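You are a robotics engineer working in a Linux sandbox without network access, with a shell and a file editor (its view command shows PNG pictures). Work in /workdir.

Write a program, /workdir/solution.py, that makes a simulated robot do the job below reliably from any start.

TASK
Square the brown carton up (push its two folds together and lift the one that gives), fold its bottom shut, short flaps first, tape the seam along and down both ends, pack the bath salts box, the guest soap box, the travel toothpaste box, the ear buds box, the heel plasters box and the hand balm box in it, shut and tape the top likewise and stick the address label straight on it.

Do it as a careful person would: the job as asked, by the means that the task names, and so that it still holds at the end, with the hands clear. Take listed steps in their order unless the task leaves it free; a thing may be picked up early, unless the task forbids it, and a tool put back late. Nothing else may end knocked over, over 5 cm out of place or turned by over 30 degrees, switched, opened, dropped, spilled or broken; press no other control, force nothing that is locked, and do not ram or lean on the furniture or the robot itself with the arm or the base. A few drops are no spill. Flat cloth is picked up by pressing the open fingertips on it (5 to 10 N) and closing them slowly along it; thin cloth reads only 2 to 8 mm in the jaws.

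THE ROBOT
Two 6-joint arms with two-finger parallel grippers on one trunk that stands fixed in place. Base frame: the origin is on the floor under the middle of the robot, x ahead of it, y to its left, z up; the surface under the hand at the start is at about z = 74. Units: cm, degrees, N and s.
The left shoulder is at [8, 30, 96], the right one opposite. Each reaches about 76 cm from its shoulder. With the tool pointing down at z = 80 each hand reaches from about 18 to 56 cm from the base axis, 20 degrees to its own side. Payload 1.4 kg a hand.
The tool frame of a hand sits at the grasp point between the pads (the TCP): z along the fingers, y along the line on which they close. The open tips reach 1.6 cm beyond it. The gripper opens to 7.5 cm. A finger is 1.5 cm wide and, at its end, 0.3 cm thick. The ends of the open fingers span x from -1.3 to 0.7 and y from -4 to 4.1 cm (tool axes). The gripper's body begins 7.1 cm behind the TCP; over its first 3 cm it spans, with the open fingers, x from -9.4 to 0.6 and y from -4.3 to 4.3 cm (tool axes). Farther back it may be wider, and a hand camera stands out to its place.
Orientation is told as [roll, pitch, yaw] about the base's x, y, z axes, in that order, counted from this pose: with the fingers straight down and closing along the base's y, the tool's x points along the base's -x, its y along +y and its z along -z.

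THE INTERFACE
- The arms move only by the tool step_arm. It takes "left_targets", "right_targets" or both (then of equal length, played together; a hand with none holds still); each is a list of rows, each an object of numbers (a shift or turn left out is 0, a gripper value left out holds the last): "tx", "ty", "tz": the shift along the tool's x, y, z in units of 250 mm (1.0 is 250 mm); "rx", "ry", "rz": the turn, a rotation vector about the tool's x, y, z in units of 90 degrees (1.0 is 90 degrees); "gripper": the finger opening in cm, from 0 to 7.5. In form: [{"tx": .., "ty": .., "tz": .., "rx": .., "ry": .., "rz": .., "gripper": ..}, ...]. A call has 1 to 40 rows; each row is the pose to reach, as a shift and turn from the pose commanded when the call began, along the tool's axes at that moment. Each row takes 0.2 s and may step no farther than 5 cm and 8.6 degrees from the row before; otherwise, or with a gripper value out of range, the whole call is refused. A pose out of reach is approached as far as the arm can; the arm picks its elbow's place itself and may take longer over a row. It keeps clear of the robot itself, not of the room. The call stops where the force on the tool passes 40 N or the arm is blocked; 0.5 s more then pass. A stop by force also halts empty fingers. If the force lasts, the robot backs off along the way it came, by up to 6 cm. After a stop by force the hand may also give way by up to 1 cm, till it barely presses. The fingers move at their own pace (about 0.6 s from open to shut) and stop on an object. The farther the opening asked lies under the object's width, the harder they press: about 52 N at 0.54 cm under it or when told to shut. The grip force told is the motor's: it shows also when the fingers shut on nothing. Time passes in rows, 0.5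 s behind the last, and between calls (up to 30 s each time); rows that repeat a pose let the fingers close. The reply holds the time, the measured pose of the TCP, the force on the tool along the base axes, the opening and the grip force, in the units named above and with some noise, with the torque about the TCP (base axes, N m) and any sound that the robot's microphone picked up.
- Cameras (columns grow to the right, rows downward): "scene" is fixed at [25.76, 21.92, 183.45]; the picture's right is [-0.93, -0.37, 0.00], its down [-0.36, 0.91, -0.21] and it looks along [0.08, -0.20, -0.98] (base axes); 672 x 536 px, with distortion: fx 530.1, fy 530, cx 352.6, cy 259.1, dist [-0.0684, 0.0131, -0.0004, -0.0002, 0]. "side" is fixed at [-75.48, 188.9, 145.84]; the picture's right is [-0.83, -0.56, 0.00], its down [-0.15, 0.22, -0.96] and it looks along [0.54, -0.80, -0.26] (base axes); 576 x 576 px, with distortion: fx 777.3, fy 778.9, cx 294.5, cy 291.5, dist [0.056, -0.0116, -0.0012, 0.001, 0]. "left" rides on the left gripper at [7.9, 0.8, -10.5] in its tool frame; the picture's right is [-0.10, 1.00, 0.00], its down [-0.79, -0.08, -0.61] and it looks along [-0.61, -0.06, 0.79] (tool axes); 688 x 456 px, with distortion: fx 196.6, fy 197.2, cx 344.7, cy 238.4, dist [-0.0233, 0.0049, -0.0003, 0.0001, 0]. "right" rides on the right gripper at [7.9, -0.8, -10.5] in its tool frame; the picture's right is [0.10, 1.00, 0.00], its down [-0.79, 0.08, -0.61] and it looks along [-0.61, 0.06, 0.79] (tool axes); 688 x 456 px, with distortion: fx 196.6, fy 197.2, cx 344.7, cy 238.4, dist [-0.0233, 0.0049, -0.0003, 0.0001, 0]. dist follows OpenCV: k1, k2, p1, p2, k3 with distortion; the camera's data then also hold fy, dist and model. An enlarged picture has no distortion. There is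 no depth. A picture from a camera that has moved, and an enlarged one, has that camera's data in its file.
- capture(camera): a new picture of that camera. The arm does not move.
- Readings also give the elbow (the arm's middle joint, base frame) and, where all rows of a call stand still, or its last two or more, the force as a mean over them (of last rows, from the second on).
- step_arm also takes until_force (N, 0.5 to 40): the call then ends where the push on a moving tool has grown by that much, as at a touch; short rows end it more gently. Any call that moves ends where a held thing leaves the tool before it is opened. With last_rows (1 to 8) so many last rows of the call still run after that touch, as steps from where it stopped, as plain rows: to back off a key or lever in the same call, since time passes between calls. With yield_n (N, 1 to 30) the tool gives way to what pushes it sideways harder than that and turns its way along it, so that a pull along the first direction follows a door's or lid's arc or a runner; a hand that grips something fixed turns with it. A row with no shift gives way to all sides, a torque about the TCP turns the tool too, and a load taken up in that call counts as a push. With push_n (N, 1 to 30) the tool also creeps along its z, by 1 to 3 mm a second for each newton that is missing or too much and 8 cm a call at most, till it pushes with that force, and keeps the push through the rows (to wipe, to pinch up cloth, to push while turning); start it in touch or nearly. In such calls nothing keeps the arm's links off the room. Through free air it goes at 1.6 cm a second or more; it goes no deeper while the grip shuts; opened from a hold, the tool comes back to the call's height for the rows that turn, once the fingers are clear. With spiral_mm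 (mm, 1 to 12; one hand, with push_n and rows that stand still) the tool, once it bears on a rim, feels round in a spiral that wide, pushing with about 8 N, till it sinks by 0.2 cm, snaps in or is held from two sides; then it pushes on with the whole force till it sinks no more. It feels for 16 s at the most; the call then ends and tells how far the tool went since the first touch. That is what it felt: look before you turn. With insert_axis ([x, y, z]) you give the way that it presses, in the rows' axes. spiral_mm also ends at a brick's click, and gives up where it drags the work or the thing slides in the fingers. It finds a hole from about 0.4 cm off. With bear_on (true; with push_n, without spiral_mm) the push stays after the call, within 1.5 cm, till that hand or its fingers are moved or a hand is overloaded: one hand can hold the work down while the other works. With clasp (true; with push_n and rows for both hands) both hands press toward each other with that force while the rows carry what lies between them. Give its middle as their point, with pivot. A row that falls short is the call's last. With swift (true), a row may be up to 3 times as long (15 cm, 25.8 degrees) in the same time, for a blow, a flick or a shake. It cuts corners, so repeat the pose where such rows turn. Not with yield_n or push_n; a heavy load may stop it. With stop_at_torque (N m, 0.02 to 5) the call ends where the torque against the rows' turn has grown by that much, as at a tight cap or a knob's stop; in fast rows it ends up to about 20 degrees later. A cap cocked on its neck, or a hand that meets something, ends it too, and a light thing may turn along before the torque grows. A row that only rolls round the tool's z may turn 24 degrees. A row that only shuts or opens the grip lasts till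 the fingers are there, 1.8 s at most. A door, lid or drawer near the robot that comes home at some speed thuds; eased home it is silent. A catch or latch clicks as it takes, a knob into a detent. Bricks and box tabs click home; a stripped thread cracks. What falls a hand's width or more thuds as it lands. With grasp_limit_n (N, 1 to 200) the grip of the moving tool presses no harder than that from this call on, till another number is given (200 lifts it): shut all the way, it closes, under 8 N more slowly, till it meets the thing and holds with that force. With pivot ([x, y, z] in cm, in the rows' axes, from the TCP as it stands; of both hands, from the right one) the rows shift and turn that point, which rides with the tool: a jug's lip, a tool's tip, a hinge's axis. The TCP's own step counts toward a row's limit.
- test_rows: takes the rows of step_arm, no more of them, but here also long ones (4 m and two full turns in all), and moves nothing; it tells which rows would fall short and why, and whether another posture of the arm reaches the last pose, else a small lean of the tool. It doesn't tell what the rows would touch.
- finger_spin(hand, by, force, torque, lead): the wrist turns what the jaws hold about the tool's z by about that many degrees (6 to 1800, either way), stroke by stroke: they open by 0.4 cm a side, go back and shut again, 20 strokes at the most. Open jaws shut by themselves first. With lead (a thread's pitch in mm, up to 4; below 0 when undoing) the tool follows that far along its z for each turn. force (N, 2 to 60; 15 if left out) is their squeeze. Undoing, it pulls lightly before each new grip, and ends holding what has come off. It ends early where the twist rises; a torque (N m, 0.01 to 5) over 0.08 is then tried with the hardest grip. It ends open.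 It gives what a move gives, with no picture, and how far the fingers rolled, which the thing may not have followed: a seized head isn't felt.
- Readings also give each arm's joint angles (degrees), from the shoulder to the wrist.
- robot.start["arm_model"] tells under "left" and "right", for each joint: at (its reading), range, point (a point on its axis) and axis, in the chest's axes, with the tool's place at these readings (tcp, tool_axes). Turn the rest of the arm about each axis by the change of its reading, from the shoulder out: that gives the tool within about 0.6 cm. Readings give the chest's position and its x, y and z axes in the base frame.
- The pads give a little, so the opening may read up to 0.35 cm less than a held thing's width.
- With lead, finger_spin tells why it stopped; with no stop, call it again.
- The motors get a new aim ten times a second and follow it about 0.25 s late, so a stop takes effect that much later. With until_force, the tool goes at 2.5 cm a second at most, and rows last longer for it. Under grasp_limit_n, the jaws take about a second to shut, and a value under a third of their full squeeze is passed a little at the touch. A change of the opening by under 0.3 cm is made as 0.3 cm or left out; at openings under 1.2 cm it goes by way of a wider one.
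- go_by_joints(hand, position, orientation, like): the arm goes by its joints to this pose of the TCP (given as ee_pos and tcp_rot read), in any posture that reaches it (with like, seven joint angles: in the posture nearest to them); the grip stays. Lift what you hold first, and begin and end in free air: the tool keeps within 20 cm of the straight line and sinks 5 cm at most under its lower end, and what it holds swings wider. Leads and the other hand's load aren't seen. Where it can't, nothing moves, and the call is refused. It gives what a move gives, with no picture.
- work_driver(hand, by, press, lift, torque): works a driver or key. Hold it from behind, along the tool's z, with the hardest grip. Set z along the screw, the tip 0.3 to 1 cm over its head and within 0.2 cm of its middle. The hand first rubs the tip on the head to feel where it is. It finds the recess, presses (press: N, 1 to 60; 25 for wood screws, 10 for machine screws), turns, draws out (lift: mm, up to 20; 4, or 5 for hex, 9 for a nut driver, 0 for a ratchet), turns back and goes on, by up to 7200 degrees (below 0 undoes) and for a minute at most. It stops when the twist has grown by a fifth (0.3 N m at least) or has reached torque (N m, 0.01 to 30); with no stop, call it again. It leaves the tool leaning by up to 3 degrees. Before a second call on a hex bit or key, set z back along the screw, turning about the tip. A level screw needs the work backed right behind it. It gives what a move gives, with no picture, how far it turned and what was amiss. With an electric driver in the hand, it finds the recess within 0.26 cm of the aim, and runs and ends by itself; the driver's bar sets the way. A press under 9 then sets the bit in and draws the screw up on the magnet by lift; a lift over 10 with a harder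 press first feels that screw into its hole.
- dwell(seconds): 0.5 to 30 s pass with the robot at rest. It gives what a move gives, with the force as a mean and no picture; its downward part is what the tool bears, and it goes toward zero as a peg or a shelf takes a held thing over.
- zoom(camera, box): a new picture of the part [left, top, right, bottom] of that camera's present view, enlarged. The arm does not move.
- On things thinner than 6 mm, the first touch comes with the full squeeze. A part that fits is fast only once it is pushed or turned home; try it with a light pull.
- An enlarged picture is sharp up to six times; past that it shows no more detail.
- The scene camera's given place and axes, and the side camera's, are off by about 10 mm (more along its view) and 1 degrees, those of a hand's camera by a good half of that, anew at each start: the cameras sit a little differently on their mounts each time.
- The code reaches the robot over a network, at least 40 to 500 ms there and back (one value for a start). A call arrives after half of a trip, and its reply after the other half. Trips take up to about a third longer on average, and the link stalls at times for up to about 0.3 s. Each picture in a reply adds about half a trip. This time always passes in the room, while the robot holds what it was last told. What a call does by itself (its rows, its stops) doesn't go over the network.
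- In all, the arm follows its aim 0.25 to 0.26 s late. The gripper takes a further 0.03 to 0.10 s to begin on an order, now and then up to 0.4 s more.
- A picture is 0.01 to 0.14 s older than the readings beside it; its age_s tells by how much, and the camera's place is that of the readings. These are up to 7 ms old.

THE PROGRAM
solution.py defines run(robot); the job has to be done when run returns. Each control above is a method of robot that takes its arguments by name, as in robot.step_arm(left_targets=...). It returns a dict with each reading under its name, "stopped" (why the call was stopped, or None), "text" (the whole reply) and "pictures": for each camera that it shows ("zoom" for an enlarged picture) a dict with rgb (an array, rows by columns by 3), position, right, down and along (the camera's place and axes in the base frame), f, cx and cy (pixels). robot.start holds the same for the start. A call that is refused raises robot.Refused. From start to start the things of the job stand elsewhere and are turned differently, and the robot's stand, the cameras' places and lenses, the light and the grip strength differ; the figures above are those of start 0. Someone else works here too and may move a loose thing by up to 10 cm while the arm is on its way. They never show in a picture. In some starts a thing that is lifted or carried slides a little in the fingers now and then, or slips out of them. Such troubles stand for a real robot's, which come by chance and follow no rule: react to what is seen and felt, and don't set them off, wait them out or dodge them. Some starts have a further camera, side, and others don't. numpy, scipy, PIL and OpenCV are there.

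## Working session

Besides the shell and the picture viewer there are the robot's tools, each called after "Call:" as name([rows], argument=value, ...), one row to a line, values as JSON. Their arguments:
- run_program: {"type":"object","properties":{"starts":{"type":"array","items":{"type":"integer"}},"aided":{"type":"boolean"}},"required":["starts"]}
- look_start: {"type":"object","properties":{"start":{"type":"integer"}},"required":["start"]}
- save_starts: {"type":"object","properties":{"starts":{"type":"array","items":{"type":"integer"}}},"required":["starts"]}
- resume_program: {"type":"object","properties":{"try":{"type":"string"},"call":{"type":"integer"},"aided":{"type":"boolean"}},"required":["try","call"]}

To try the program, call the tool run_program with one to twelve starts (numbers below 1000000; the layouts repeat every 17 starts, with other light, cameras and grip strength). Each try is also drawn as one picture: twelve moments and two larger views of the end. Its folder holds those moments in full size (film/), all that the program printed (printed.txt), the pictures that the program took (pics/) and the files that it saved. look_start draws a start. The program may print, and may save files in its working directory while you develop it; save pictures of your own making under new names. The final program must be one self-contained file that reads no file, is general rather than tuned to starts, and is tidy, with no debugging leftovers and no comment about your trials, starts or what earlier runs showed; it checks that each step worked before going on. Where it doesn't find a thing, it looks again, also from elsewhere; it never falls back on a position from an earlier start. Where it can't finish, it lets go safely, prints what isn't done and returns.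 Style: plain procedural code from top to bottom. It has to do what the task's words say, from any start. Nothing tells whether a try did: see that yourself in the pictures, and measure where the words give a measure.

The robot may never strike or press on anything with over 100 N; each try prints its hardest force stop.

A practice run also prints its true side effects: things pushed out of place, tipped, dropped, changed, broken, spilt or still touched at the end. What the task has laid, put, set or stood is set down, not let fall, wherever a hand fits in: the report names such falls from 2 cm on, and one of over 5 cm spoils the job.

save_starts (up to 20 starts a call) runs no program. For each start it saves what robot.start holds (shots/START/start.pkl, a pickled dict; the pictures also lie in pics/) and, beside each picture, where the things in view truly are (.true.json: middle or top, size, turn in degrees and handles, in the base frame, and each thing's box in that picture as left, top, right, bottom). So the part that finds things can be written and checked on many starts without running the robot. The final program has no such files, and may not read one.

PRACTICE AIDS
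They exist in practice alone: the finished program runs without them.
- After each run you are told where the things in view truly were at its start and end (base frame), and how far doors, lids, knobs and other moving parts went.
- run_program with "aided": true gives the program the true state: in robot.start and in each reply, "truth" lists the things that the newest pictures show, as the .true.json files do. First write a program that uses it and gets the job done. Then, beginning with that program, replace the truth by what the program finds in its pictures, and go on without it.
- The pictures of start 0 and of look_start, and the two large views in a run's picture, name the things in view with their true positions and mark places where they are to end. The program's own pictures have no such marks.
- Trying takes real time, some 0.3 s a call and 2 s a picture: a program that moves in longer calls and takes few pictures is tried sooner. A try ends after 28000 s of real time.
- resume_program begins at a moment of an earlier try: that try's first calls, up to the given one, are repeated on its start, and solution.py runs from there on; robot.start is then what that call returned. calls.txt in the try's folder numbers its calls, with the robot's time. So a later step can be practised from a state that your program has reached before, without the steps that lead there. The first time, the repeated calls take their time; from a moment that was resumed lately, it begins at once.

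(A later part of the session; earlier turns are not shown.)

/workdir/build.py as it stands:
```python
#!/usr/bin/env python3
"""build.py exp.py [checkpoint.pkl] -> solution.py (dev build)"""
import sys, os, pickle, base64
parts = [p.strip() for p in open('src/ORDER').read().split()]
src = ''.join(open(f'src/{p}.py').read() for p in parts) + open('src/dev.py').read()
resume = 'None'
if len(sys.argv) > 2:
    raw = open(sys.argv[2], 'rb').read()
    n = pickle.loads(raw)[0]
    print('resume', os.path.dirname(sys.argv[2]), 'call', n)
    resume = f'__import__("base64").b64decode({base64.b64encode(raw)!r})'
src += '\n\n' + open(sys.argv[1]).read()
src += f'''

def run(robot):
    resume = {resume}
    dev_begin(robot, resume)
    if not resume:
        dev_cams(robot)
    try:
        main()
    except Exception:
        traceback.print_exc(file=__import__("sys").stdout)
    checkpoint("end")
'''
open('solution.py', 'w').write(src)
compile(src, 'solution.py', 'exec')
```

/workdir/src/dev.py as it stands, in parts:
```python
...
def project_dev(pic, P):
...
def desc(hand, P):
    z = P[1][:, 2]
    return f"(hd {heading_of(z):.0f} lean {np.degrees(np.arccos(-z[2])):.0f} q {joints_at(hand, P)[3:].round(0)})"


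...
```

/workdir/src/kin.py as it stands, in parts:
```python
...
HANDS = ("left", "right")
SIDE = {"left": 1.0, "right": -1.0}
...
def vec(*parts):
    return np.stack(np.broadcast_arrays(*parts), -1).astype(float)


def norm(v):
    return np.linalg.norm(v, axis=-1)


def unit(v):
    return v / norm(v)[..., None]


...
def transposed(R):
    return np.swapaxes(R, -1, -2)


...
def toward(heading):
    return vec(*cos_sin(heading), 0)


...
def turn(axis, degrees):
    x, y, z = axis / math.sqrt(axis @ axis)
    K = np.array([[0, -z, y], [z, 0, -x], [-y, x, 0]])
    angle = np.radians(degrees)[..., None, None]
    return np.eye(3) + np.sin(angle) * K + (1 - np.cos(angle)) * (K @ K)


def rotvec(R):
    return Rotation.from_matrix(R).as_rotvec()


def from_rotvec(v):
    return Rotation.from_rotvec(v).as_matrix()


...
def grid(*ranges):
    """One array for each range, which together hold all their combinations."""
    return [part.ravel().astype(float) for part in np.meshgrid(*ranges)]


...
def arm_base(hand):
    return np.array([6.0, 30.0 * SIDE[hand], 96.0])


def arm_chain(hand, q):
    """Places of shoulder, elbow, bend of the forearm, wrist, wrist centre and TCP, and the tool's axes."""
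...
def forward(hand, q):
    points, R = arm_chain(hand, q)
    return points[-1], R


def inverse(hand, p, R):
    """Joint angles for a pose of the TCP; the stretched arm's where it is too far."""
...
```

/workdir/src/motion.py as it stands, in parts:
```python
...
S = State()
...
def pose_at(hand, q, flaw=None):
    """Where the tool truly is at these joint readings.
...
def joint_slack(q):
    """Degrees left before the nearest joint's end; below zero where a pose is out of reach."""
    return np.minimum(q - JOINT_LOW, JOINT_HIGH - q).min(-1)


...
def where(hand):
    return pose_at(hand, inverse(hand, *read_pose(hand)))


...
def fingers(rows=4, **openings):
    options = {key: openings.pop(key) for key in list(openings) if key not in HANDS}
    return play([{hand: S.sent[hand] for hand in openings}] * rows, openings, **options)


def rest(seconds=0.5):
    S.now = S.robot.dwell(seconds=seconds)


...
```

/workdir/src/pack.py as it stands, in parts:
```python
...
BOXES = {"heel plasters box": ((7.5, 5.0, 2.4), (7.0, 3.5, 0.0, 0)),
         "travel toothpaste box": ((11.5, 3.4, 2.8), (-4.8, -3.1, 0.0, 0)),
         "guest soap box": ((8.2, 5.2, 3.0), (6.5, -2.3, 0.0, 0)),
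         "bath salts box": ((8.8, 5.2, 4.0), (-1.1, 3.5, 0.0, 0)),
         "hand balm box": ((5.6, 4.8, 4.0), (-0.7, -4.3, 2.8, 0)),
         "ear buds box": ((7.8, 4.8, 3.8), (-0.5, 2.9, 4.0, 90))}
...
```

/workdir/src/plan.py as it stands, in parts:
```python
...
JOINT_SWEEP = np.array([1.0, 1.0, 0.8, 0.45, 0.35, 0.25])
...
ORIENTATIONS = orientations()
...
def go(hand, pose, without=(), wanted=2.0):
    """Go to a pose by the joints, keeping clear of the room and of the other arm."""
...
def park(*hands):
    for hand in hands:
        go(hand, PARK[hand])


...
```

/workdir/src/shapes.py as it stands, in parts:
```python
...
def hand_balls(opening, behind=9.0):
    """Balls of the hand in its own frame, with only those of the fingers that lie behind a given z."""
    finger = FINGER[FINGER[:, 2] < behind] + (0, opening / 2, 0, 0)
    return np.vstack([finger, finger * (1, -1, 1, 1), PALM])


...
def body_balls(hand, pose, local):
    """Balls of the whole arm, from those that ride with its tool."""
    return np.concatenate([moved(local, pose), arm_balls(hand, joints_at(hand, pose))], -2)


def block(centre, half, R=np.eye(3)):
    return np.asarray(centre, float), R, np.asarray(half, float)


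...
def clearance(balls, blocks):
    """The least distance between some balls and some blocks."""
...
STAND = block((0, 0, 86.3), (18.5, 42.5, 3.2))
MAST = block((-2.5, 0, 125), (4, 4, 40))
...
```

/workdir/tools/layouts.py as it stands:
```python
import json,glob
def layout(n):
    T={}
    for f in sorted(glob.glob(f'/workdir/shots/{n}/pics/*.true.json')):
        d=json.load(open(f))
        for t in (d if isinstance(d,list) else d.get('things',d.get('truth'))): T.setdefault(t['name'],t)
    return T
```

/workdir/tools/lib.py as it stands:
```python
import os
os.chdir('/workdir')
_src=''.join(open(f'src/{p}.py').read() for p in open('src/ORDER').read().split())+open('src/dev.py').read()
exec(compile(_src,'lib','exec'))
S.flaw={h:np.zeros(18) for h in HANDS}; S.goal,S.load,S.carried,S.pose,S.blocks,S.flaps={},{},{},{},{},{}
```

```bash
cd /workdir && cat > tmp/c1.py <<'E'
exec(open('/workdir/tools/lib.py').read())
import pickle
CAM={h:vec(7.9,0.8*SIDE[h],-10.5) for h in HANDS}
def grav(h,q):
    # rough gravity torque per joint (N m)
    P,R=arm_chain(h,q); A=turn(Z,q[0])
    axes=np.array([Z,A@Y,A@Y,A@Y,-A@turn(Y,q[1]+q[2]+q[3]-180)@X,R@Z]); pts=[arm_base(h),P[0],P[1],P[3],P[4],P[4]]
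    masses=[(1,(P[0]+P[1])/2,15),(2,(P[2]+P[3])/2,10),(3,(P[3]+P[4])/2,4),(5,P[4]+R@vec(0,0,6),9)]
    return np.array([sum(np.cross(c-pts[j],-w*Z)@axes[j]/100 for k,c,w in masses if k>=j) for j in range(6)])
for n in (5,3,9):
  D=pickle.load(open(f'tmp/cal{n}.pkl','rb'))
  for h in HANDS:
    d=[x for x in D if x['hand']==h and x['e']<0.45 and x['n']>150]
    q=np.array([inverse(h,x['p'],x['R']) for x in d]); G=np.array([grav(h,a) for a in q])
    C=np.array([x['cam']+x['x'][:3] for x in d]); RR=np.array([from_rotvec(np.radians(x['x'][3:]))@x['R'] for x in d])
    for model in 'ABC':
        def res(v,raw=False):
            dq=0
            if model=='B': dq=v[18:24]*G
            if model=='C': dq=v[18:24]*np.sin(np.radians(q))+v[24:30]*(np.cos(np.radians(q))-1)
            p,R=pose_at(h,q+dq,v[:18])
            c=p+R@(CAM[h]+v[9:12]); Rc=R@from_rotvec(np.radians(v[6:9]))
            er=np.degrees(rotvec(RR@transposed(Rc))); ep=C-c
            if raw: return ep,er,ep+np.cross(np.radians(er),p-c)
            return np.r_[ep.ravel()/0.15,er.ravel()/0.3,v[:6]/3,v[6:9]/0.8,v[9:12]/0.4,v[12:15]/0.4,v[15:18]/0.4,v[18:]/1.5]
        r=least_squares(res,np.zeros(30),loss='soft_l1'); ep,er,et=res(r.x,True)
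        print(n,h[0],model,len(d),'pos',np.median(norm(ep)).round(2),'rot',np.median(norm(er)).round(2),'tip',np.median(norm(et)).round(2),np.percentile(norm(et),90).round(2), r.x[:18].round(1) if model=='A' else r.x[18:24 if model=='B' else 30].round(1))
E
python3 tmp/c1.py
```

```text
5 l A 26 pos 0.22 rot 0.29 tip 0.2 0.37 [-0.5  0.   0.6 -1.  -1.6 -0.5 -0.1 -0.   0.2  1.  -0.2 -1.1  0.  -0.3  0.2  0.2 -0.2 -0. ]
5 l B 26 pos 0.21 rot 0.26 tip 0.19 0.36 [ 0.   0.  -0.   0.3  0.7  0. ]
5 l C 26 pos 0.21 rot 0.27 tip 0.19 0.33 [-0.4 -0.1  0.  -0.1 -0.4 -0.1  0.6 -0.6  0.3  0.3 -0.   0. ]
5 r A 23 pos 0.37 rot 0.43 tip 0.32 0.58 [-0.  -1.   1.7 -2.7  0.3  0.   0.1 -0.8 -0.2 -0.6  0.3 -0.1 -0.1  0.2  0.3 -0.3 -0.3 -0. ]
5 r B 23 pos 0.33 rot 0.42 tip 0.25 0.69 [-0.   0.1  0.   0.3  0.9  0. ]
5 r C 23 pos 0.33 rot 0.39 tip 0.26 0.65 [ 0.3  0.9 -0.2  0.8 -0.3  0.1  0.2  0.1  0.3  1.4 -0.4  0.4]
3 l A 26 pos 0.27 rot 0.35 tip 0.23 0.4 [-0.2  1.  -0.3 -0.2 -0.1  4.3 -0.8 -0.5 -0.1 -0.7  0.4  1.  -0.1 -0.2  0.3  0.1 -0.3 -0. ]
3 l B 26 pos 0.26 rot 0.35 tip 0.24 0.41 [ 0.  -0.   0.2 -0.1  0.8  0. ]
3 l C 26 pos 0.21 rot 0.33 tip 0.17 0.46 [-0.2 -0.5  0.   0.4 -0.6  0.1 -0.3  0.6  0.5  1.  -0.3  0.3]
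3 r A 25 pos 0.33 rot 0.42 tip 0.29 0.64 [ 0.5 -0.4  1.5 -1.1  1.   7.4  0.1 -0.3  0.  -1.1  0.2  1.   0.2 -0.7  0.1 -0.1 -0.7  0. ]
3 r B 25 pos 0.31 rot 0.47 tip 0.25 0.65 [ 0.   0.1 -0.1  0.7  0.5  0. ]
3 r C 25 pos 0.28 rot 0.48 tip 0.24 0.65 [-0.3  0.3 -1.2  0.9 -0.7 -0.   0.4  1.5  0.6  1.7 -0.1 -0.1]
9 l A 25 pos 0.2 rot 0.26 tip 0.18 0.42 [-0.5 -0.  -0.  -1.3 -2.6 -2.9  0.2  0.2 -0.2 -0.1 -0.  -0.2 -0.7 -0.3  0.   0.2 -0.4 -0. ]
9 l B 25 pos 0.18 rot 0.29 tip 0.15 0.38 [-0.   0.   0.4 -0.2  0.9  0. ]
9 l C 25 pos 0.18 rot 0.25 tip 0.14 0.42 [-0.3 -0.1  0.6 -0.5 -0.7 -0.1  0.4 -0.8  0.1 -0.  -1.2 -0.1]
9 r A 24 pos 0.34 rot 0.37 tip 0.29 0.49 [ 0.4 -0.1  0.5 -1.   1.5 -1.3 -0.4  0.3 -0.4  1.5  0.4 -0.8 -0.1  0.4  0.1  0.1  0.   0. ]
9 r B 24 pos 0.32 rot 0.39 tip 0.24 0.48 [-0.   0.  -0.   0.4  0.2  0. ]
9 r C 24 pos 0.29 rot 0.33 tip 0.23 0.38 [-0.5  0.4  0.4  0.1 -0.2  0.1 -0.4  0.8  0.2  0.8  0.3  0.1]
```

Call:
save_starts(starts=[17,18,19,20,21,22,23,24,25,26,27,28,29,30,31,32,33])

```text
shots/17: start.pkl, pics/000_scene.true.json, pics/000_right.true.json, pics/000_left.true.json, pics/000_side.true.json
shots/18: start.pkl, pics/000_scene.true.json, pics/000_right.true.json, pics/000_left.true.json, pics/000_side.true.json
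shots/19: start.pkl, pics/000_scene.true.json, pics/000_right.true.json, pics/000_left.true.json, pics/000_side.true.json
shots/20: start.pkl, pics/000_scene.true.json, pics/000_right.true.json, pics/000_left.true.json, pics/000_side.true.json
shots/21: start.pkl, pics/000_scene.true.json, pics/000_right.true.json, pics/000_left.true.json, pics/000_side.true.json
shots/22: start.pkl, pics/000_scene.true.json, pics/000_right.true.json, pics/000_left.true.json, pics/000_side.true.json
shots/23: start.pkl, pics/000_scene.true.json, pics/000_right.true.json, pics/000_left.true.json, pics/000_side.true.json
shots/24: start.pkl, pics/000_scene.true.json, pics/000_right.true.json, pics/000_left.true.json, pics/000_side.true.json
shots/25: start.pkl, pics/000_scene.true.json, pics/000_right.true.json, pics/000_left.true.json, pics/000_side.true.json
shots/26: start.pkl, pics/000_scene.true.json, pics/000_right.true.json, pics/000_left.true.json, pics/000_side.true.json
shots/27: start.pkl, pics/000_scene.true.json, pics/000_right.true.json, pics/000_left.true.json, pics/000_side.true.json
shots/28: start.pkl, pics/000_scene.true.json, pics/000_right.true.json, pics/000_left.true.json, pics/000_side.true.json
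shots/29: start.pkl, pics/000_scene.true.json, pics/000_right.true.json, pics/000_left.true.json, pics/000_side.true.json
shots/30: start.pkl, pics/000_scene.true.json, pics/000_right.true.json, pics/000_left.true.json, pics/000_side.true.json
shots/31: start.pkl, pics/000_scene.true.json, pics/000_right.true.json, pics/000_left.true.json, pics/000_side.true.json
shots/32: start.pkl, pics/000_scene.true.json, pics/000_right.true.json, pics/000_left.true.json, pics/000_side.true.json
shots/33: start.pkl, pics/000_scene.true.json, pics/000_right.true.json, pics/000_left.true.json, pics/000_side.true.json
```

```bash
cd /workdir && cat > tmp/c2.py <<'E'
exec(open('/workdir/tools/lib.py').read())
names=list(BOXES)+['address label','brown carton']
rows=[]
for n in (0,1,4,7,11,12,13,17,20,23,26,30):
    im=np.array(Image.open(f'shots/{n}/pics/000_scene.png').convert('RGB')); d=json.load(open(f'shots/{n}/pics/000_scene.true.json')) if 'json' in dir() else None
    import json
    d=json.load(open(f'shots/{n}/pics/000_scene.true.json')); T={t['name']:t for t in (d if isinstance(d,list) else d['things'])}
    row=[]
    for k in names:
        if k in T and 'box' in T[k]:
            l,t,r,b=T[k]['box']; c=((l+r)/2,(t+b)/2); row.append(cv2.resize(cv2.getRectSubPix(im,(70,70),c),(126,126),interpolation=cv2.INTER_CUBIC))
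        else: row.append(np.zeros((126,126,3),np.uint8))
    rows.append(np.vstack(row))
    print(n,(im.max(2)>=254).mean().round(3),np.median(im[200:330,200:450].reshape(-1,3),0))
Image.fromarray(np.hstack(rows)).save('tmp/a.png')
E
python3 tmp/c2.py
```

```text
0 0.049 [151. 115.  74.]
1 0.001 [141. 112.  91.]
4 0.0 [125.  92.  54.]
7 0.007 [127.  98.  65.]
11 0.0 [126. 111.  99.]
12 0.008 [121. 107.  83.]
13 0.0 [126.  98.  71.]
17 0.032 [143. 105.  70.]
20 0.002 [141. 108.  72.]
23 0.001 [126.  96.  63.]
26 0.0 [115.  96.  66.]
30 0.05 [161. 131. 103.]
```

View /workdir/tmp/a.png

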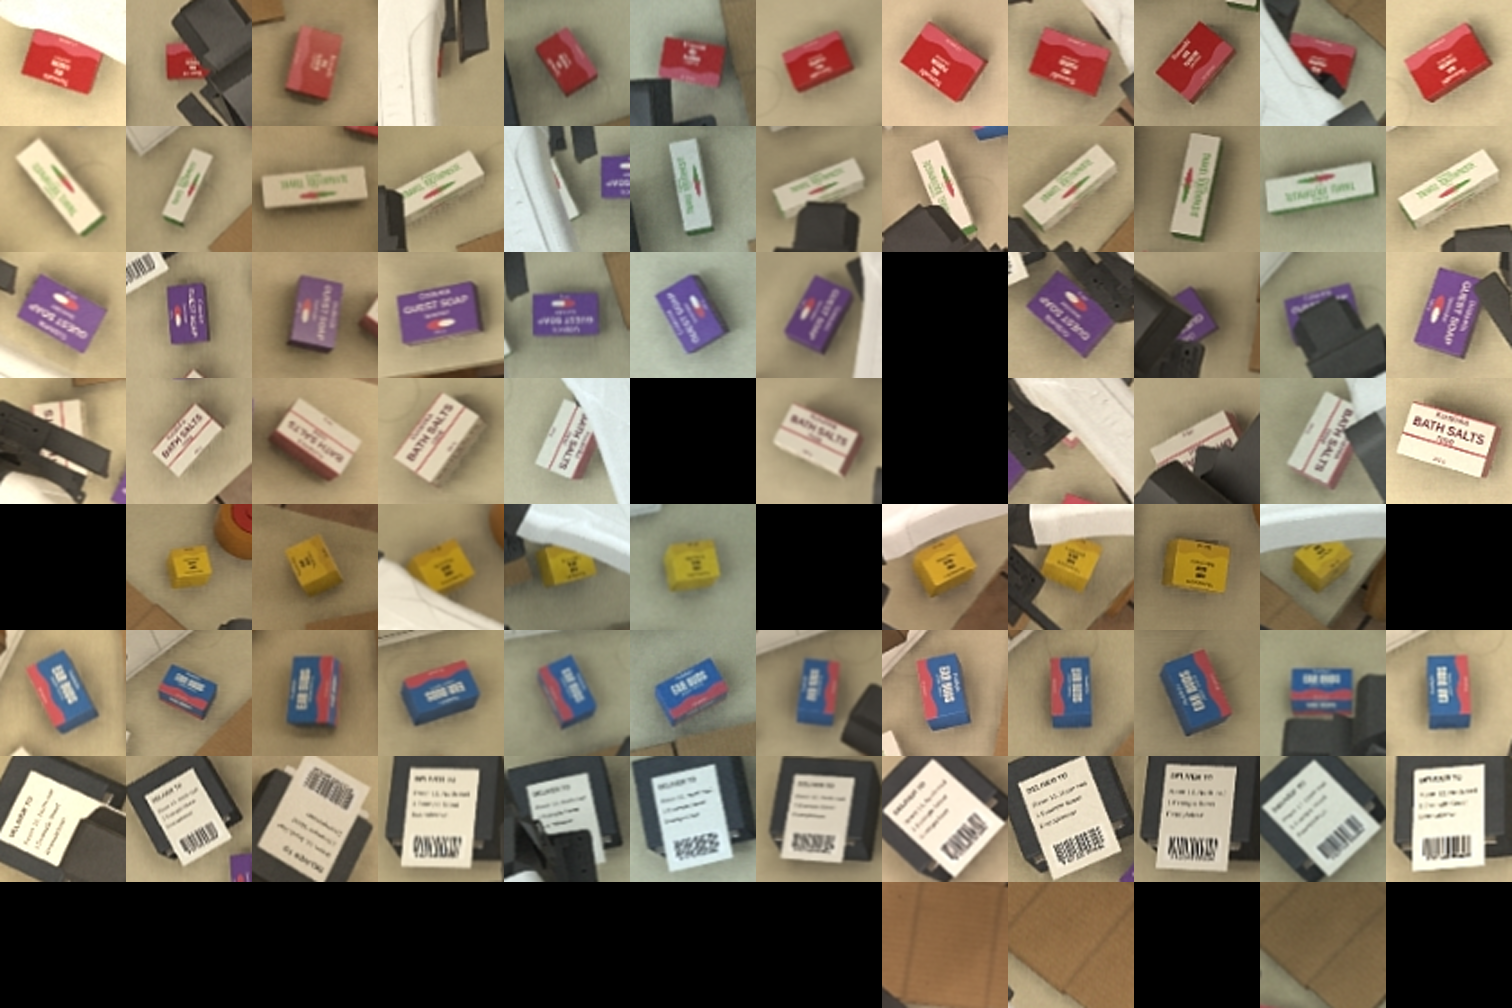

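```bash
cd /workdir && cat > tmp/l2.py <<'E'
exec(open('/workdir/tools/lib.py').read())
exec(open('/workdir/tools/layouts.py').read())
print(layout(17).keys())
for n in range(17):
    T=layout(n+17); T0=layout(n)
    l=T.get('packing leaflet'); g=T.get('red tape gun'); f=T.get('label feeder'); c=T.get('brown carton')
    d=max(norm(np.array(T[k]['centre'])-T0[k]['centre']) for k in T0 if k in T and 'centre' in T0[k])
    print(n,round(d,1),l and (l['centre'],l['yaw']),g and (g['centre'][:2],g['yaw']),c and (c['centre'],c['yaw']))
print(l,g,c,sep='\n')
print(layout(5).keys())
E
python3 tmp/l2.py; python3 -c "
import pickle;d=pickle.load(open('/workdir/shots/22/start.pkl','rb'));print(d.keys());print(d['text'][:1500] if 'text' in d else '')"
```

```text
dict_keys(['brown carton', 'bath salts box', 'brown carton inside', 'guest soap box', 'travel toothpaste box', 'ear buds box', 'heel plasters box', 'hand balm box', 'address label', 'brown carton left bottom flap', 'brown carton front bottom flap', 'brown carton left wall', 'brown carton back bottom flap', 'brown carton left top flap', 'brown carton back wall', 'brown carton front top flap'])
0 0.0 None None ([39.8, 4.5, 74.2], -59.0)
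1 0.0 None None ([48.7, 7.1, 74.2], -86.0)
2 0.0 None None None
3 0.0 None None ([43.6, 1.1, 74.2], -86.0)
4 0.0 None None ([41.7, 0.3, 74.2], -63.0)
5 0.0 None None ([50.3, 3.5, 74.2], -90.0)
6 0.0 None None ([50.0, -4.4, 74.2], -92.0)
7 0.0 None ([46.8, -38.3], -5.0) ([38.1, 9.2, 74.2], -78.0)
8 0.0 None None ([49.9, -10.3, 74.2], -87.0)
9 0.0 None None ([40.7, -9.2, 74.2], -97.0)
10 0.0 None None ([30.2, -1.0, 74.2], -58.0)
11 0.0 None None ([35.5, 11.6, 74.2], -84.0)
12 0.0 None None ([49.0, 7.5, 74.2], -90.0)
13 0.0 None None ([39.3, -1.3, 74.2], -77.0)
14 0.0 None None ([47.3, 5.4, 74.2], -97.0)
15 0.0 None ([46.1, -42.0], 0.0) ([43.4, 7.9, 74.2], -93.0)
16 0.0 None ([42.8, -36.1], 8.0) ([36.6, 10.4, 74.2], -105.0)
None
{'name': 'red tape gun', 'centre': [42.8, -36.1, 76.9], 'size': [30.7, 12.5, 5.8], 'yaw': 8.0, 'tilt': 0, 'foot_top_z': [74.0, 79.8], 'handles': [[33.7, -39.1, 76.9]], 'box': [-21, 227, 94, 317]}
{'name': 'brown carton', 'centre': [36.6, 10.4, 74.2], 'size': [22.0, 10.1, 0.4], 'yaw': -105.0, 'tilt': 0, 'foot_top_z': [74.0, 74.3], 'box': [192, 188, 280, 231]}
dict_keys(['brown carton', 'bath salts box', 'brown carton inside', 'guest soap box', 'travel toothpaste box', 'ear buds box', 'heel plasters box', 'hand balm box', 'address label', 'brown carton back bottom flap', 'brown carton right bottom flap', 'brown carton back wall', 'brown carton front bottom flap', 'brown carton left bottom flap', 'brown carton left wall', 'brown carton back top flap'])
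dict_keys(['stopped', 'text', 'clock', 'left_ee_pos', 'left_tcp_rot', 'left_ft_force', 'left_ft_torque', 'left_finger_gap', 'left_grip_force', 'left_joint angles', 'left_elbow', 'right_ee_pos', 'right_tcp_rot', 'right_ft_force', 'right_ft_torque', 'right_finger_gap', 'right_grip_force', 'right_joint angles', 'right_elbow', 'chest position', 'chest axes', 'pictures', 'arm_model'])
clock: 0.0
left_ee_pos: [24.15, 48.62, 99.71]
left_tcp_rot: [0.7, 0.1, 0.2]
left_ft_force: [-0.1, 0.3, -0.1]
left_ft_torque: [0.03, -0.02, -0.01]
left_finger_gap: 7.5
left_grip_force: 0.0
left_joint angles: [-39.2, 4.1, 0.0, 96.5, 79.0, 90.6, -39.0]
left_elbow: [9.01, 32.5, 122.31]
right_ee_pos: [30.9, -12.26, 95.51]
right_tcp_rot: [0.3, 0.3, 0.3]
right_ft_force: [-0.5, 0.0, -0.6]
right_ft_torque: [0.01, -0.04, 0.02]
right_finger_gap: 7.5
right_grip_force: 0.0
right_joint angles: [31.0, 15.7, 0.0, 92.3, 72.0, 89.6, 30.7]
right_elbow: [13.81, -25.3, 121.38]
chest position: [0.01, -0.0, 95.98]
chest axes: [[1.0, 0.0, 0.0], [0.0, 1.0, 0.0], [0.0, 0.0, 1.0]]
```

```bash
cd /workdir && cat > tmp/c3.py <<'E'
exec(open('/workdir/tools/lib.py').read())
rng=np.random.default_rng(3); h='left'
CAM=vec(7.9,0.8,-10.5); A=np.array([[-0.10,1,0],[-0.79,-0.08,-0.61],[-0.61,-0.06,0.79]])
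N=40000
p=vec(rng.uniform(28,54,N),rng.uniform(-10,40,N),rng.uniform(88,100,N))
R=ORIENTATIONS[rng.integers(0,len(ORIENTATIONS),N)]
q=inverse(h,p,R); ok=joint_slack(q)>10
p,R,q=p[ok],R[ok],q[ok]
B=body_balls(h,(p,R),hand_balls(0))
ok=((B[...,2]-B[...,3]).min(1)>86)&((B[...,0]+B[...,3]).max(1)<57)&(clearance(B,[STAND,MAST])>3)
p,R,q,B=p[ok],R[ok],q[ok],B[ok]
G=vec(*grid(np.arange(33,62,4),np.arange(-24,25,6)),75)
c=p+R@CAM; L=(G[None]-c[:,None])@R@A.T
u=L[...,:2]/L[...,2:]
vis=(L[...,2]>5)&(abs(u[...,0])<1.55)&(abs(u[...,1])<1.05)
d=unit(G[None]-c[:,None]); rel=B[...,:3]-c[:,None]; t=d@transposed(rel)
dist2=(rel**2).sum(-1)[:,None]-t**2
vis&=~((dist2<(B[:,None,:,3]+0.3)**2)&(t>2.5)&(norm(rel)[:,None]>4.5)).any(-1)
ok=(vis.mean(1)>0.72)&(c[:,2]>92); print(len(ok),ok.sum())
p,R,q=p[ok],R[ok],q[ok]
def J(q,cam):
    def f(v):
        P,M=pose_at(h,q,v)
        if cam: return P+M@(CAM+v[6:9]),M@from_rotvec(np.radians(v[9:12]))
        return P,M
    P0,M0=f(np.zeros(18)); out=[]
    for k in range(18):
        P,M=f(np.eye(18)[k]*0.01); out.append(np.concatenate([P-P0,np.degrees(rotvec(M@transposed(M0)))],-1)/0.01)
    return np.stack(out,-1)
Jc=J(q,True)/np.array([.15]*3+[.25]*3)[:,None]
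W=vec(rng.uniform(32,62,9000),rng.uniform(-15,40,9000),rng.uniform(76,92,9000)); RW=ORIENTATIONS[rng.integers(0,len(ORIENTATIONS),9000)]
qw=inverse(h,W,RW); qw=qw[joint_slack(qw)>3][:300]; Jw=J(qw,False)*np.array([1]*3+[.15]*3)[:,None]
Q=np.einsum('nij,nik->jk',Jw,Jw)/len(Jw)
I0=np.diag(1/np.array([1,1.2,1.2,2,2.5,4]+[.9,.4,.9]+[.5]*3+[.4]*3+[.3]*3)**2)
F=np.einsum('nij,nik->njk',Jc,Jc); ch=[]
for it in range(8):
    k=np.einsum('njk,kj->n',np.linalg.inv(I0+F[ch].sum(0)+F),Q).argmin(); ch.append(k)
    print(it,np.sqrt(np.trace(np.linalg.inv(I0+F[ch].sum(0))@Q)).round(3))
for it in range(24):
    ch.pop(0); ch.append(np.einsum('njk,kj->n',np.linalg.inv(I0+F[ch].sum(0)+F),Q).argmin())
print(np.sqrt(np.trace(np.linalg.inv(I0+F[ch].sum(0))@Q)).round(3))
best=min(itertools.permutations(ch),key=lambda o:abs(np.diff(q[list(o)],axis=0)*JOINT_SWEEP).sum())
for k in best: print(tuple(int(a) for a in q[k].round()),p[k].round(),desc(h,(p[k],R[k])))
E
python3 tmp/c3.py
```

```text
7870 1999
0 0.897
1 0.482
2 0.275
3 0.22
4 0.194
5 0.18
6 0.168
7 0.16
0.157
(-64, 14, 158, -75, -27, -99) [28. -6. 96.] (hd -36 lean 84 q [-75. -27. -99.])
(-66, -1, 158, -40, -76, 47) [31. 16. 96.] (hd 12 lean 84 q [-40. -76.  47.])
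(35, 6, 152, -50, 70, 86) [43. 39. 96.] (hd -36 lean 84 q [-50.  70.  86.])
(8, 28, 120, 75, 65, -99) [34. 17. 94.] (hd -99 lean 72 q [ 75.  65. -99.])
(25, 30, 102, 76, 56, 54) [35. 30. 91.] (hd -83 lean 60 q [76. 56. 54.])
(-45, 44, 74, 77, -19, 73) [39. 10. 88.] (hd 83 lean 24 q [ 77. -19.  73.])
(-44, 57, 47, 69, -23, 108) [52.  0. 90.] (hd 28 lean 24 q [ 69. -23. 108.])
(-51, 54, 37, 75, -34, -91) [44. -8. 94.] (hd 20 lean 36 q [ 75. -34. -91.])
```

```bash
cd /workdir && cat > exp/e52.py <<'E'
VIEWS=np.array([(35,6,152,-50,70,86),(8,28,120,75,65,-99),(25,30,102,76,56,54),(-45,44,74,77,-19,73),(-44,57,47,69,-23,108),(-51,54,37,75,-34,-91),(-64,14,158,-75,-27,-99),(-66,-1,158,-40,-76,47)],float)
def zoom_on(cam,c,P):
    L=(P-c['position'])@np.array(c['along'])
    u=project_dev(c,P[L>5]); H,W=c['rgb'].shape[:2]
    lo=np.clip(u.min(0),0,(W,H)); hi=np.clip(u.max(0),0,(W,H))
    if (hi-lo).min()<20: return None
    return S.robot.zoom(camera=cam,box=[int(lo[0]),int(lo[1]),int(hi[0]),int(hi[1])])['pictures']['zoom']
def main():
    t0=time.time()
    S.blocks['unknown']=[block((70,0,78),(52,80,4.5)),block((75,0,90),(15,60,14))]
    fingers(left=0,right=0)
    for h in sorted(HANDS,key=lambda h:-abs(where(h)[0][1])): park(h)
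    log={'start':{k:v for k,v in S.robot.start.items() if k!='pictures'},'mounts':{h:{k:v for k,v in S.robot.start['pictures'][h].items() if k!='rgb'} for h in HANDS}}
    sc=log['scene']=S.robot.capture(camera='scene')['pictures']['scene']
    T=S.robot.truth; log['zooms']={}
    cube=vec(*grid((-1,1),(-1,1),(0,)))
    for n,t in list(T.items()):
        if n.endswith(' box') or n in('address label','red tape gun','brown carton'):
            c=np.array(t['centre'])+(7.5*toward(t['yaw']) if n=='brown carton' else 0)
            log['zooms'][n]=zoom_on('scene',sc,c+cube*{'brown carton':23,'red tape gun':17}.get(n,9))
    P=np.array([t['centre'] for n,t in T.items() if 'centre' in t and (n.endswith(' box') or 'flap' in n)])
    P=(P[:,None]+6*cube).reshape(-1,3)
    log['views']=[]
    for h in HANDS:
        for q in VIEWS:
            q=q*(1,1,1,1,1,1) if h=='left' else q*(-1,1,1,1,-1,-1)
            go(h,forward(h,q)); rest(0.5)
            c=S.robot.capture(camera=h)['pictures'][h]
            log['views'].append(dict(hand=h,pic=c,now={k:v for k,v in S.now.items() if k not in('pictures','truth')}))
        park(h)
    log['truth']=dict(S.robot.truth)
    pickle.dump(log,open('survey.pkl','wb'))
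    print('real',time.time()-t0)
E
python3 build.py exp/e52.py
```

```text
(no output)
```

Call:
run_program(starts=[0,4,5,10,12,14], aided=true)

```text
start 0: the program ran to its end; ended at 184 s after 73 calls; force stops 0; side effects: none; picture: runs/077_start0/film.png
truly, at the start (base frame, cm): brown carton middle [39.8, 4.5, 74.2], turned -59.0 degrees; bath salts box middle [43.3, 26.3, 76.0], turned -60.0 degrees; brown carton inside top [36.0, 2.2, 81.8], turned -59.0 degrees; guest soap box middle [31.6, 27.5, 75.5], turned -6.0 degrees; travel toothpaste box middle [60.0, 16.1, 75.4], turned -26.0 degrees; ear buds box middle [63.2, 4.4, 75.9], turned 141.0 degrees; heel plasters box middle [38.9, 44.4, 75.2], turned 6.0 degrees; hand balm box middle [27.3, -25.2, 76.0], turned 65.0 degrees; address label middle [63.1, 33.4, 81.5], turned -91.0 degrees; brown carton left bottom flap middle [30.7, 3.1, 74.8], turned to 0.0 degrees (shut 90.0, open 0.0); brown carton front bottom flap middle [32.2, -0.1, 74.2], turned to 0.0 degrees (shut 90.0, open 0.0); brown carton left wall middle [38.0, 7.5, 74.8], turned to 2.0 degrees (shut 90.0, open 0.0); brown carton back bottom flap middle [40.0, -12.9, 75.1], turned to 0.0 degrees (shut 90.0, open 0.0); brown carton left top flap middle [45.3, 11.9, 74.8], turned to 0.0 degrees (shut 90.0, open 0.0); brown carton back wall middle [47.6, -8.3, 75.1], turned to 178.0 degrees (shut 90.0, open 0.0); brown carton front top flap middle [47.4, 9.1, 74.2], turned to 0.0 degrees (shut 90.0, open 0.0)
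truly, at the end (base frame, cm): brown carton middle [39.8, 4.5, 74.2], turned -59.0 degrees; bath salts box middle [43.3, 26.3, 76.0], turned -60.0 degrees; brown carton inside top [36.0, 2.2, 81.8], turned -59.0 degrees; guest soap box middle [31.6, 27.5, 75.5], turned -6.0 degrees; travel toothpaste box middle [60.0, 16.1, 75.4], turned -26.0 degrees; ear buds box middle [63.2, 4.4, 75.9], turned 141.0 degrees; heel plasters box middle [38.9, 44.4, 75.2], turned 6.0 degrees; hand balm box middle [27.3, -25.2, 76.0], turned 65.0 degrees; address label middle [63.1, 33.4, 81.5], turned -91.0 degrees
truly, parts that move: brown carton left bottom flap turns from 90 (shut) to 0 (open) degrees: 0 at the start, 0 to 0 on the way, 0 at the end; brown carton front bottom flap turns from 90 (shut) to 0 (open) degrees: 0 at the start, 0 to 0 on the way, 0 at the end; brown carton left wall turns from 90 (shut) to 0 (open) degrees: 2 at the start, 2 to 2 on the way, 2 at the end; brown carton back bottom flap turns from 90 (shut) to 0 (open) degrees: 0 at the start, 0 to 0 on the way, 0 at the end; brown carton left top flap turns from 90 (shut) to 0 (open) degrees: 0 at the start, 0 to 0 on the way, 0 at the end; brown carton back wall turns from 90 (shut) to 0 (open) degrees: 178 at the start, 178 to 178 on the way, 178 at the end; brown carton front top flap turns from 90 (shut) to 0 (open) degrees: 0 at the start, 0 to 0 on the way, 0 at the end; brown carton back top flap turns from 90 (shut) to 0 (open) degrees: 0 at the start, 0 to 0 on the way, 0 at the end
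real 150.36084842681885
== checkpoint end at call 73 t=183.9

start 4: the program ran to its end; ended at 186 s after 73 calls; force stops 0; side effects: none; picture: runs/077_start4/film.png
truly, at the start (base frame, cm): brown carton middle [41.7, 0.3, 74.2], turned -63.0 degrees; bath salts box middle [36.9, 39.8, 76.0], turned -112.0 degrees; brown carton inside top [37.7, -1.7, 81.8], turned -63.0 degrees; guest soap box middle [38.3, 29.3, 75.5], turned 3.0 degrees; travel toothpaste box middle [63.6, 15.8, 75.4], turned 111.0 degrees; ear buds box middle [60.9, -27.8, 75.9], turned -164.0 degrees; heel plasters box middle [52.5, 19.9, 75.2], turned 0.0 degrees; hand balm box middle [34.5, -29.7, 76.0], turned -136.0 degrees; address label middle [60.7, 33.7, 81.5], turned -106.0 degrees; brown carton left bottom flap middle [32.5, -0.3, 74.8], turned to 0.0 degrees (shut 90.0, open 0.0); brown carton front bottom flap middle [33.7, -3.7, 74.2], turned to 0.0 degrees (shut 90.0, open 0.0); brown carton left wall middle [40.1, 3.5, 74.8], turned to 2.0 degrees (shut 90.0, open 0.0); brown carton back bottom flap middle [40.5, -17.1, 75.1], turned to 0.0 degrees (shut 90.0, open 0.0); brown carton left top flap middle [47.7, 7.3, 74.8], turned to 0.0 degrees (shut 90.0, open 0.0); brown carton right bottom flap middle [42.4, -20.0, 74.4], turned to -0.0 degrees (shut 90.0, open 0.0); brown carton back wall middle [48.4, -13.1, 75.1], turned to 178.0 degrees (shut 90.0, open 0.0)
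truly, at the end (base frame, cm): brown carton middle [41.7, 0.3, 74.2], turned -63.0 degrees; bath salts box middle [36.9, 39.8, 76.0], turned -112.0 degrees; brown carton inside top [37.7, -1.7, 81.8], turned -63.0 degrees; guest soap box middle [38.3, 29.3, 75.5], turned 3.0 degrees; travel toothpaste box middle [63.6, 15.8, 75.4], turned 111.0 degrees; ear buds box middle [60.9, -27.8, 75.9], turned -164.0 degrees; heel plasters box middle [52.5, 19.9, 75.2], turned 0.0 degrees; hand balm box middle [34.5, -29.7, 76.0], turned -136.0 degrees; address label middle [60.7, 33.7, 81.5], turned -106.0 degrees
truly, parts that move: brown carton left bottom flap turns from 90 (shut) to 0 (open) degrees: 0 at the start, 0 to 0 on the way, 0 at the end; brown carton front bottom flap turns from 90 (shut) to 0 (open) degrees: 0 at the start, 0 to 0 on the way, 0 at the end; brown carton left wall turns from 90 (shut) to 0 (open) degrees: 2 at the start, 2 to 2 on the way, 2 at the end; brown carton back bottom flap turns from 90 (shut) to 0 (open) degrees: 0 at the start, 0 to 0 on the way, 0 at the end; brown carton left top flap turns from 90 (shut) to 0 (open) degrees: 0 at the start, 0 to 0 on the way, 0 at the end; brown carton right bottom flap turns from 90 (shut) to 0 (open) degrees: -0 at the start, -0 to -0 on the way, -0 at the end; brown carton back wall turns from 90 (shut) to 0 (open) degrees: 178 at the start, 178 to 178 on the way, 178 at the end; brown carton front top flap turns from 90 (shut) to 0 (open) degrees: 0 at the start, 0 to 0 on the way, 0 at the end
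real 141.56166124343872
== checkpoint end at call 73 t=185.8

start 5: the program ran to its end; ended at 185 s after 73 calls; force stops 0; side effects: none; picture: runs/077_start5/film.png
truly, at the start (base frame, cm): brown carton middle [50.3, 3.5, 74.2], turned -90.0 degrees; bath salts box middle [52.3, 31.6, 76.0], turned -140.0 degrees; brown carton inside top [45.8, 3.5, 81.8], turned -90.0 degrees; guest soap box middle [43.6, 20.6, 75.5], turned 149.0 degrees; travel toothpaste box middle [70.2, 3.2, 75.4], turned -93.0 degrees; ear buds box middle [60.4, -30.4, 75.9], turned 28.0 degrees; heel plasters box middle [54.5, 46.1, 75.2], turned -149.0 degrees; hand balm box middle [46.7, -31.2, 76.0], turned -75.0 degrees; address label middle [69.8, 25.5, 81.5], turned -74.0 degrees; brown carton back bottom flap middle [41.3, -11.5, 75.1], turned to 0.0 degrees (shut 90.0, open 0.0); brown carton right bottom flap middle [41.7, -15.0, 74.4], turned to -0.0 degrees (shut 90.0, open 0.0); brown carton back wall middle [50.2, -11.5, 75.1], turned to 178.0 degrees (shut 90.0, open 0.0); brown carton front bottom flap middle [41.4, 3.5, 74.2], turned to 0.0 degrees (shut 90.0, open 0.0); brown carton left bottom flap middle [41.8, 7.0, 74.8], turned to 0.0 degrees (shut 90.0, open 0.0); brown carton left wall middle [50.3, 7.0, 74.8], turned to 2.0 degrees (shut 90.0, open 0.0); brown carton back top flap middle [59.1, -11.5, 75.1], turned to 0.0 degrees (shut 90.0, open 0.0)
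truly, at the end (base frame, cm): brown carton middle [50.3, 3.5, 74.2], turned -90.0 degrees; bath salts box middle [52.3, 31.6, 76.0], turned -140.0 degrees; brown carton inside top [45.8, 3.5, 81.8], turned -90.0 degrees; guest soap box middle [43.6, 20.6, 75.5], turned 149.0 degrees; travel toothpaste box middle [70.2, 3.2, 75.4], turned -93.0 degrees; ear buds box middle [60.4, -30.4, 75.9], turned 28.0 degrees; heel plasters box middle [54.5, 46.1, 75.2], turned -149.0 degrees; hand balm box middle [46.7, -31.2, 76.0], turned -75.0 degrees; address label middle [69.8, 25.5, 81.5], turned -74.0 degrees
truly, parts that move: brown carton back bottom flap turns from 90 (shut) to 0 (open) degrees: 0 at the start, 0 to 0 on the way, 0 at the end; brown carton right bottom flap turns from 90 (shut) to 0 (open) degrees: -0 at the start, -0 to -0 on the way, -0 at the end; brown carton back wall turns from 90 (shut) to 0 (open) degrees: 178 at the start, 178 to 178 on the way, 178 at the end; brown carton front bottom flap turns from 90 (shut) to 0 (open) degrees: 0 at the start, 0 to 0 on the way, 0 at the end; brown carton left bottom flap turns from 90 (shut) to 0 (open) degrees: 0 at the start, 0 to 0 on the way, 0 at the end; brown carton left wall turns from 90 (shut) to 0 (open) degrees: 2 at the start, 2 to 2 on the way, 2 at the end; brown carton back top flap turns from 90 (shut) to 0 (open) degrees: 0 at the start, 0 to 0 on the way, 0 at the end; brown carton left top flap turns from 90 (shut) to 0 (open) degrees: 0 at the start, 0 to 0 on the way, 0 at the end
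real 145.35289096832275
== checkpoint end at call 73 t=185.0

start 10: the program ran to its end; ended at 188 s after 74 calls; force stops 0; side effects: none; picture: runs/077_start10/film.png
truly, at the start (base frame, cm): brown carton middle [30.2, -1.0, 74.2], turned -58.0 degrees; bath salts box middle [20.2, 40.5, 76.0], turned -99.0 degrees; brown carton inside top [26.4, -3.4, 81.8], turned -58.0 degrees; guest soap box middle [32.1, 34.9, 75.5], turned 103.0 degrees; travel toothpaste box middle [48.5, 16.3, 75.4], turned -30.0 degrees; ear buds box middle [52.0, 3.3, 75.9], turned 9.0 degrees; heel plasters box middle [22.9, 21.3, 75.2], turned -113.0 degrees; hand balm box middle [52.2, -30.2, 76.0], turned -179.0 degrees; address label middle [45.9, 34.7, 81.5], turned -82.0 degrees; brown carton left bottom flap middle [21.1, -2.6, 74.8], turned to 0.0 degrees (shut 90.0, open 0.0); brown carton left wall middle [28.3, 2.0, 74.8], turned to 2.0 degrees (shut 90.0, open 0.0); brown carton front bottom flap middle [22.7, -5.7, 74.2], turned to 0.0 degrees (shut 90.0, open 0.0); brown carton left top flap middle [35.5, 6.5, 74.8], turned to 0.0 degrees (shut 90.0, open 0.0); brown carton back bottom flap middle [30.7, -18.4, 75.1], turned to 0.0 degrees (shut 90.0, open 0.0); brown carton back wall middle [38.2, -13.6, 75.1], turned to 178.0 degrees (shut 90.0, open 0.0); brown carton front top flap middle [37.7, 3.8, 74.2], turned to 0.0 degrees (shut 90.0, open 0.0)
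truly, at the end (base frame, cm): brown carton middle [30.2, -1.0, 74.2], turned -58.0 degrees; bath salts box middle [20.2, 40.5, 76.0], turned -99.0 degrees; brown carton inside top [26.4, -3.4, 81.8], turned -58.0 degrees; guest soap box middle [32.1, 34.9, 75.5], turned 103.0 degrees; travel toothpaste box middle [48.5, 16.3, 75.4], turned -30.0 degrees; ear buds box middle [52.0, 3.3, 75.9], turned 9.0 degrees; heel plasters box middle [22.9, 21.3, 75.2], turned -113.0 degrees; hand balm box middle [52.2, -30.2, 76.0], turned -179.0 degrees; address label middle [45.9, 34.7, 81.5], turned -82.0 degrees; red tape gun middle [38.7, -45.2, 76.9], turned 13.0 degrees; label feeder middle [48.5, 35.1, 77.7], turned -82.0 degrees
truly, parts that move: brown carton left bottom flap turns from 90 (shut) to 0 (open) degrees: 0 at the start, 0 to 0 on the way, 0 at the end; brown carton left wall turns from 90 (shut) to 0 (open) degrees: 2 at the start, 2 to 2 on the way, 2 at the end; brown carton front bottom flap turns from 90 (shut) to 0 (open) degrees: 0 at the start, 0 to 0 on the way, 0 at the end; brown carton left top flap turns from 90 (shut) to 0 (open) degrees: 0 at the start, 0 to 0 on the way, 0 at the end; brown carton back bottom flap turns from 90 (shut) to 0 (open) degrees: 0 at the start, 0 to 0 on the way, 0 at the end; brown carton back wall turns from 90 (shut) to 0 (open) degrees: 178 at the start, 178 to 178 on the way, 178 at the end; brown carton front top flap turns from 90 (shut) to 0 (open) degrees: 0 at the start, 0 to 0 on the way, 0 at the end; brown carton back top flap turns from 90 (shut) to 0 (open) degrees: 0 at the start, 0 to 0 on the way, 0 at the end
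real 156.45014476776123
== checkpoint end at call 74 t=188.4

start 12: the program ran to its end; ended at 200 s after 73 calls; force stops 0; side effects: none; picture: runs/077_start12/film.png
truly, at the start (base frame, cm): brown carton middle [49.0, 7.5, 74.2], turned -90.0 degrees; bath salts box middle [36.9, 27.2, 76.0], turned 73.0 degrees; brown carton inside top [44.5, 7.5, 81.8], turned -90.0 degrees; guest soap box middle [41.4, 49.0, 75.5], turned 18.0 degrees; travel toothpaste box middle [69.6, 23.5, 75.4], turned -2.0 degrees; ear buds box middle [66.8, -0.1, 75.9], turned -74.0 degrees; heel plasters box middle [47.0, 23.4, 75.2], turned -113.0 degrees; hand balm box middle [69.6, -22.5, 76.0], turned 86.0 degrees; address label middle [61.5, 37.5, 81.5], turned -90.0 degrees; brown carton back bottom flap middle [40.1, -7.5, 75.1], turned to 0.0 degrees (shut 90.0, open 0.0); brown carton right bottom flap middle [40.5, -11.0, 74.4], turned to -0.0 degrees (shut 90.0, open 0.0); brown carton front bottom flap middle [40.1, 7.5, 74.2], turned to 0.0 degrees (shut 90.0, open 0.0); brown carton left bottom flap middle [40.5, 11.0, 74.8], turned to 0.0 degrees (shut 90.0, open 0.0); brown carton back wall middle [49.0, -7.5, 75.1], turned to 178.0 degrees (shut 90.0, open 0.0); brown carton left wall middle [49.0, 11.0, 74.8], turned to 2.0 degrees (shut 90.0, open 0.0); brown carton back top flap middle [57.9, -7.5, 75.1], turned to 0.0 degrees (shut 90.0, open 0.0)
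truly, at the end (base frame, cm): brown carton middle [49.0, 7.5, 74.2], turned -90.0 degrees; bath salts box middle [36.9, 27.2, 76.0], turned 73.0 degrees; brown carton inside top [44.5, 7.5, 81.8], turned -90.0 degrees; guest soap box middle [41.4, 49.0, 75.5], turned 18.0 degrees; travel toothpaste box middle [69.6, 23.5, 75.4], turned -2.0 degrees; ear buds box middle [66.8, -0.1, 75.9], turned -74.0 degrees; heel plasters box middle [47.0, 23.4, 75.2], turned -113.0 degrees; hand balm box middle [69.6, -22.5, 76.0], turned 86.0 degrees; address label middle [61.5, 37.5, 81.5], turned -90.0 degrees
truly, parts that move: brown carton back bottom flap turns from 90 (shut) to 0 (open) degrees: 0 at the start, 0 to 0 on the way, 0 at the end; brown carton right bottom flap turns from 90 (shut) to 0 (open) degrees: -0 at the start, -0 to -0 on the way, -0 at the end; brown carton front bottom flap turns from 90 (shut) to 0 (open) degrees: 0 at the start, 0 to 0 on the way, 0 at the end; brown carton left bottom flap turns from 90 (shut) to 0 (open) degrees: 0 at the start, 0 to 0 on the way, 0 at the end; brown carton back wall turns from 90 (shut) to 0 (open) degrees: 178 at the start, 178 to 178 on the way, 178 at the end; brown carton left wall turns from 90 (shut) to 0 (open) degrees: 2 at the start, 2 to 2 on the way, 2 at the end; brown carton back top flap turns from 90 (shut) to 0 (open) degrees: 0 at the start, 0 to 0 on the way, 0 at the end; brown carton left top flap turns from 90 (shut) to 0 (open) degrees: 0 at the start, 0 to 0 on the way, 0 at the end
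real 162.42462754249573
== checkpoint end at call 73 t=199.7

start 14: the program ran to its end; ended at 188 s after 73 calls; force stops 0; side effects: none; picture: runs/077_start14/film.png
truly, at the start (base frame, cm): brown carton middle [47.3, 5.4, 74.2], turned -97.0 degrees; bath salts box middle [37.7, 39.7, 76.0], turned -99.0 degrees; brown carton inside top [42.8, 5.9, 81.8], turned -97.0 degrees; guest soap box middle [46.0, 24.3, 75.5], turned -84.0 degrees; travel toothpaste box middle [71.0, 6.9, 75.4], turned -80.0 degrees; ear buds box middle [68.3, -11.0, 75.9], turned -83.0 degrees; heel plasters box middle [52.8, 37.1, 75.2], turned -124.0 degrees; hand balm box middle [39.4, -26.5, 76.0], turned -43.0 degrees; address label middle [71.3, 28.5, 81.5], turned -103.0 degrees; brown carton back bottom flap middle [36.6, -8.4, 75.1], turned to 0.0 degrees (shut 90.0, open 0.0); brown carton right bottom flap middle [36.6, -11.9, 74.4], turned to -0.0 degrees (shut 90.0, open 0.0); brown carton back wall middle [45.5, -9.5, 75.1], turned to 178.0 degrees (shut 90.0, open 0.0); brown carton left bottom flap middle [39.3, 9.9, 74.8], turned to 0.0 degrees (shut 90.0, open 0.0); brown carton front bottom flap middle [38.4, 6.5, 74.2], turned to 0.0 degrees (shut 90.0, open 0.0); brown carton left wall middle [47.7, 8.9, 74.8], turned to 2.0 degrees (shut 90.0, open 0.0); brown carton back top flap middle [54.3, -10.5, 75.1], turned to 0.0 degrees (shut 90.0, open 0.0)
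truly, at the end (base frame, cm): brown carton middle [47.3, 5.4, 74.2], turned -97.0 degrees; bath salts box middle [37.7, 39.7, 76.0], turned -99.0 degrees; brown carton inside top [42.8, 5.9, 81.8], turned -97.0 degrees; guest soap box middle [46.0, 24.3, 75.5], turned -84.0 degrees; travel toothpaste box middle [71.0, 6.9, 75.4], turned -80.0 degrees; ear buds box middle [68.3, -11.0, 75.9], turned -83.0 degrees; heel plasters box middle [52.8, 37.1, 75.2], turned -124.0 degrees; hand balm box middle [39.4, -26.5, 76.0], turned -43.0 degrees; address label middle [71.3, 28.5, 81.5], turned -103.0 degrees
truly, parts that move: brown carton back bottom flap turns from 90 (shut) to 0 (open) degrees: 0 at the start, 0 to 0 on the way, 0 at the end; brown carton right bottom flap turns from 90 (shut) to 0 (open) degrees: -0 at the start, -0 to -0 on the way, -0 at the end; brown carton back wall turns from 90 (shut) to 0 (open) degrees: 178 at the start, 178 to 178 on the way, 178 at the end; brown carton left bottom flap turns from 90 (shut) to 0 (open) degrees: 0 at the start, 0 to 0 on the way, 0 at the end; brown carton front bottom flap turns from 90 (shut) to 0 (open) degrees: 0 at the start, 0 to 0 on the way, 0 at the end; brown carton left wall turns from 90 (shut) to 0 (open) degrees: 2 at the start, 2 to 2 on the way, 2 at the end; brown carton back top flap turns from 90 (shut) to 0 (open) degrees: 0 at the start, 0 to 0 on the way, 0 at the end; brown carton left top flap turns from 90 (shut) to 0 (open) degrees: 0 at the start, 0 to 0 on the way, 0 at the end
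real 153.56459498405457
== checkpoint end at call 73 t=187.8
```

```bash
cd /workdir; ls runs | tail -7
```

```text
075_start5
077_start0
077_start10
077_start12
077_start14
077_start4
077_start5
```

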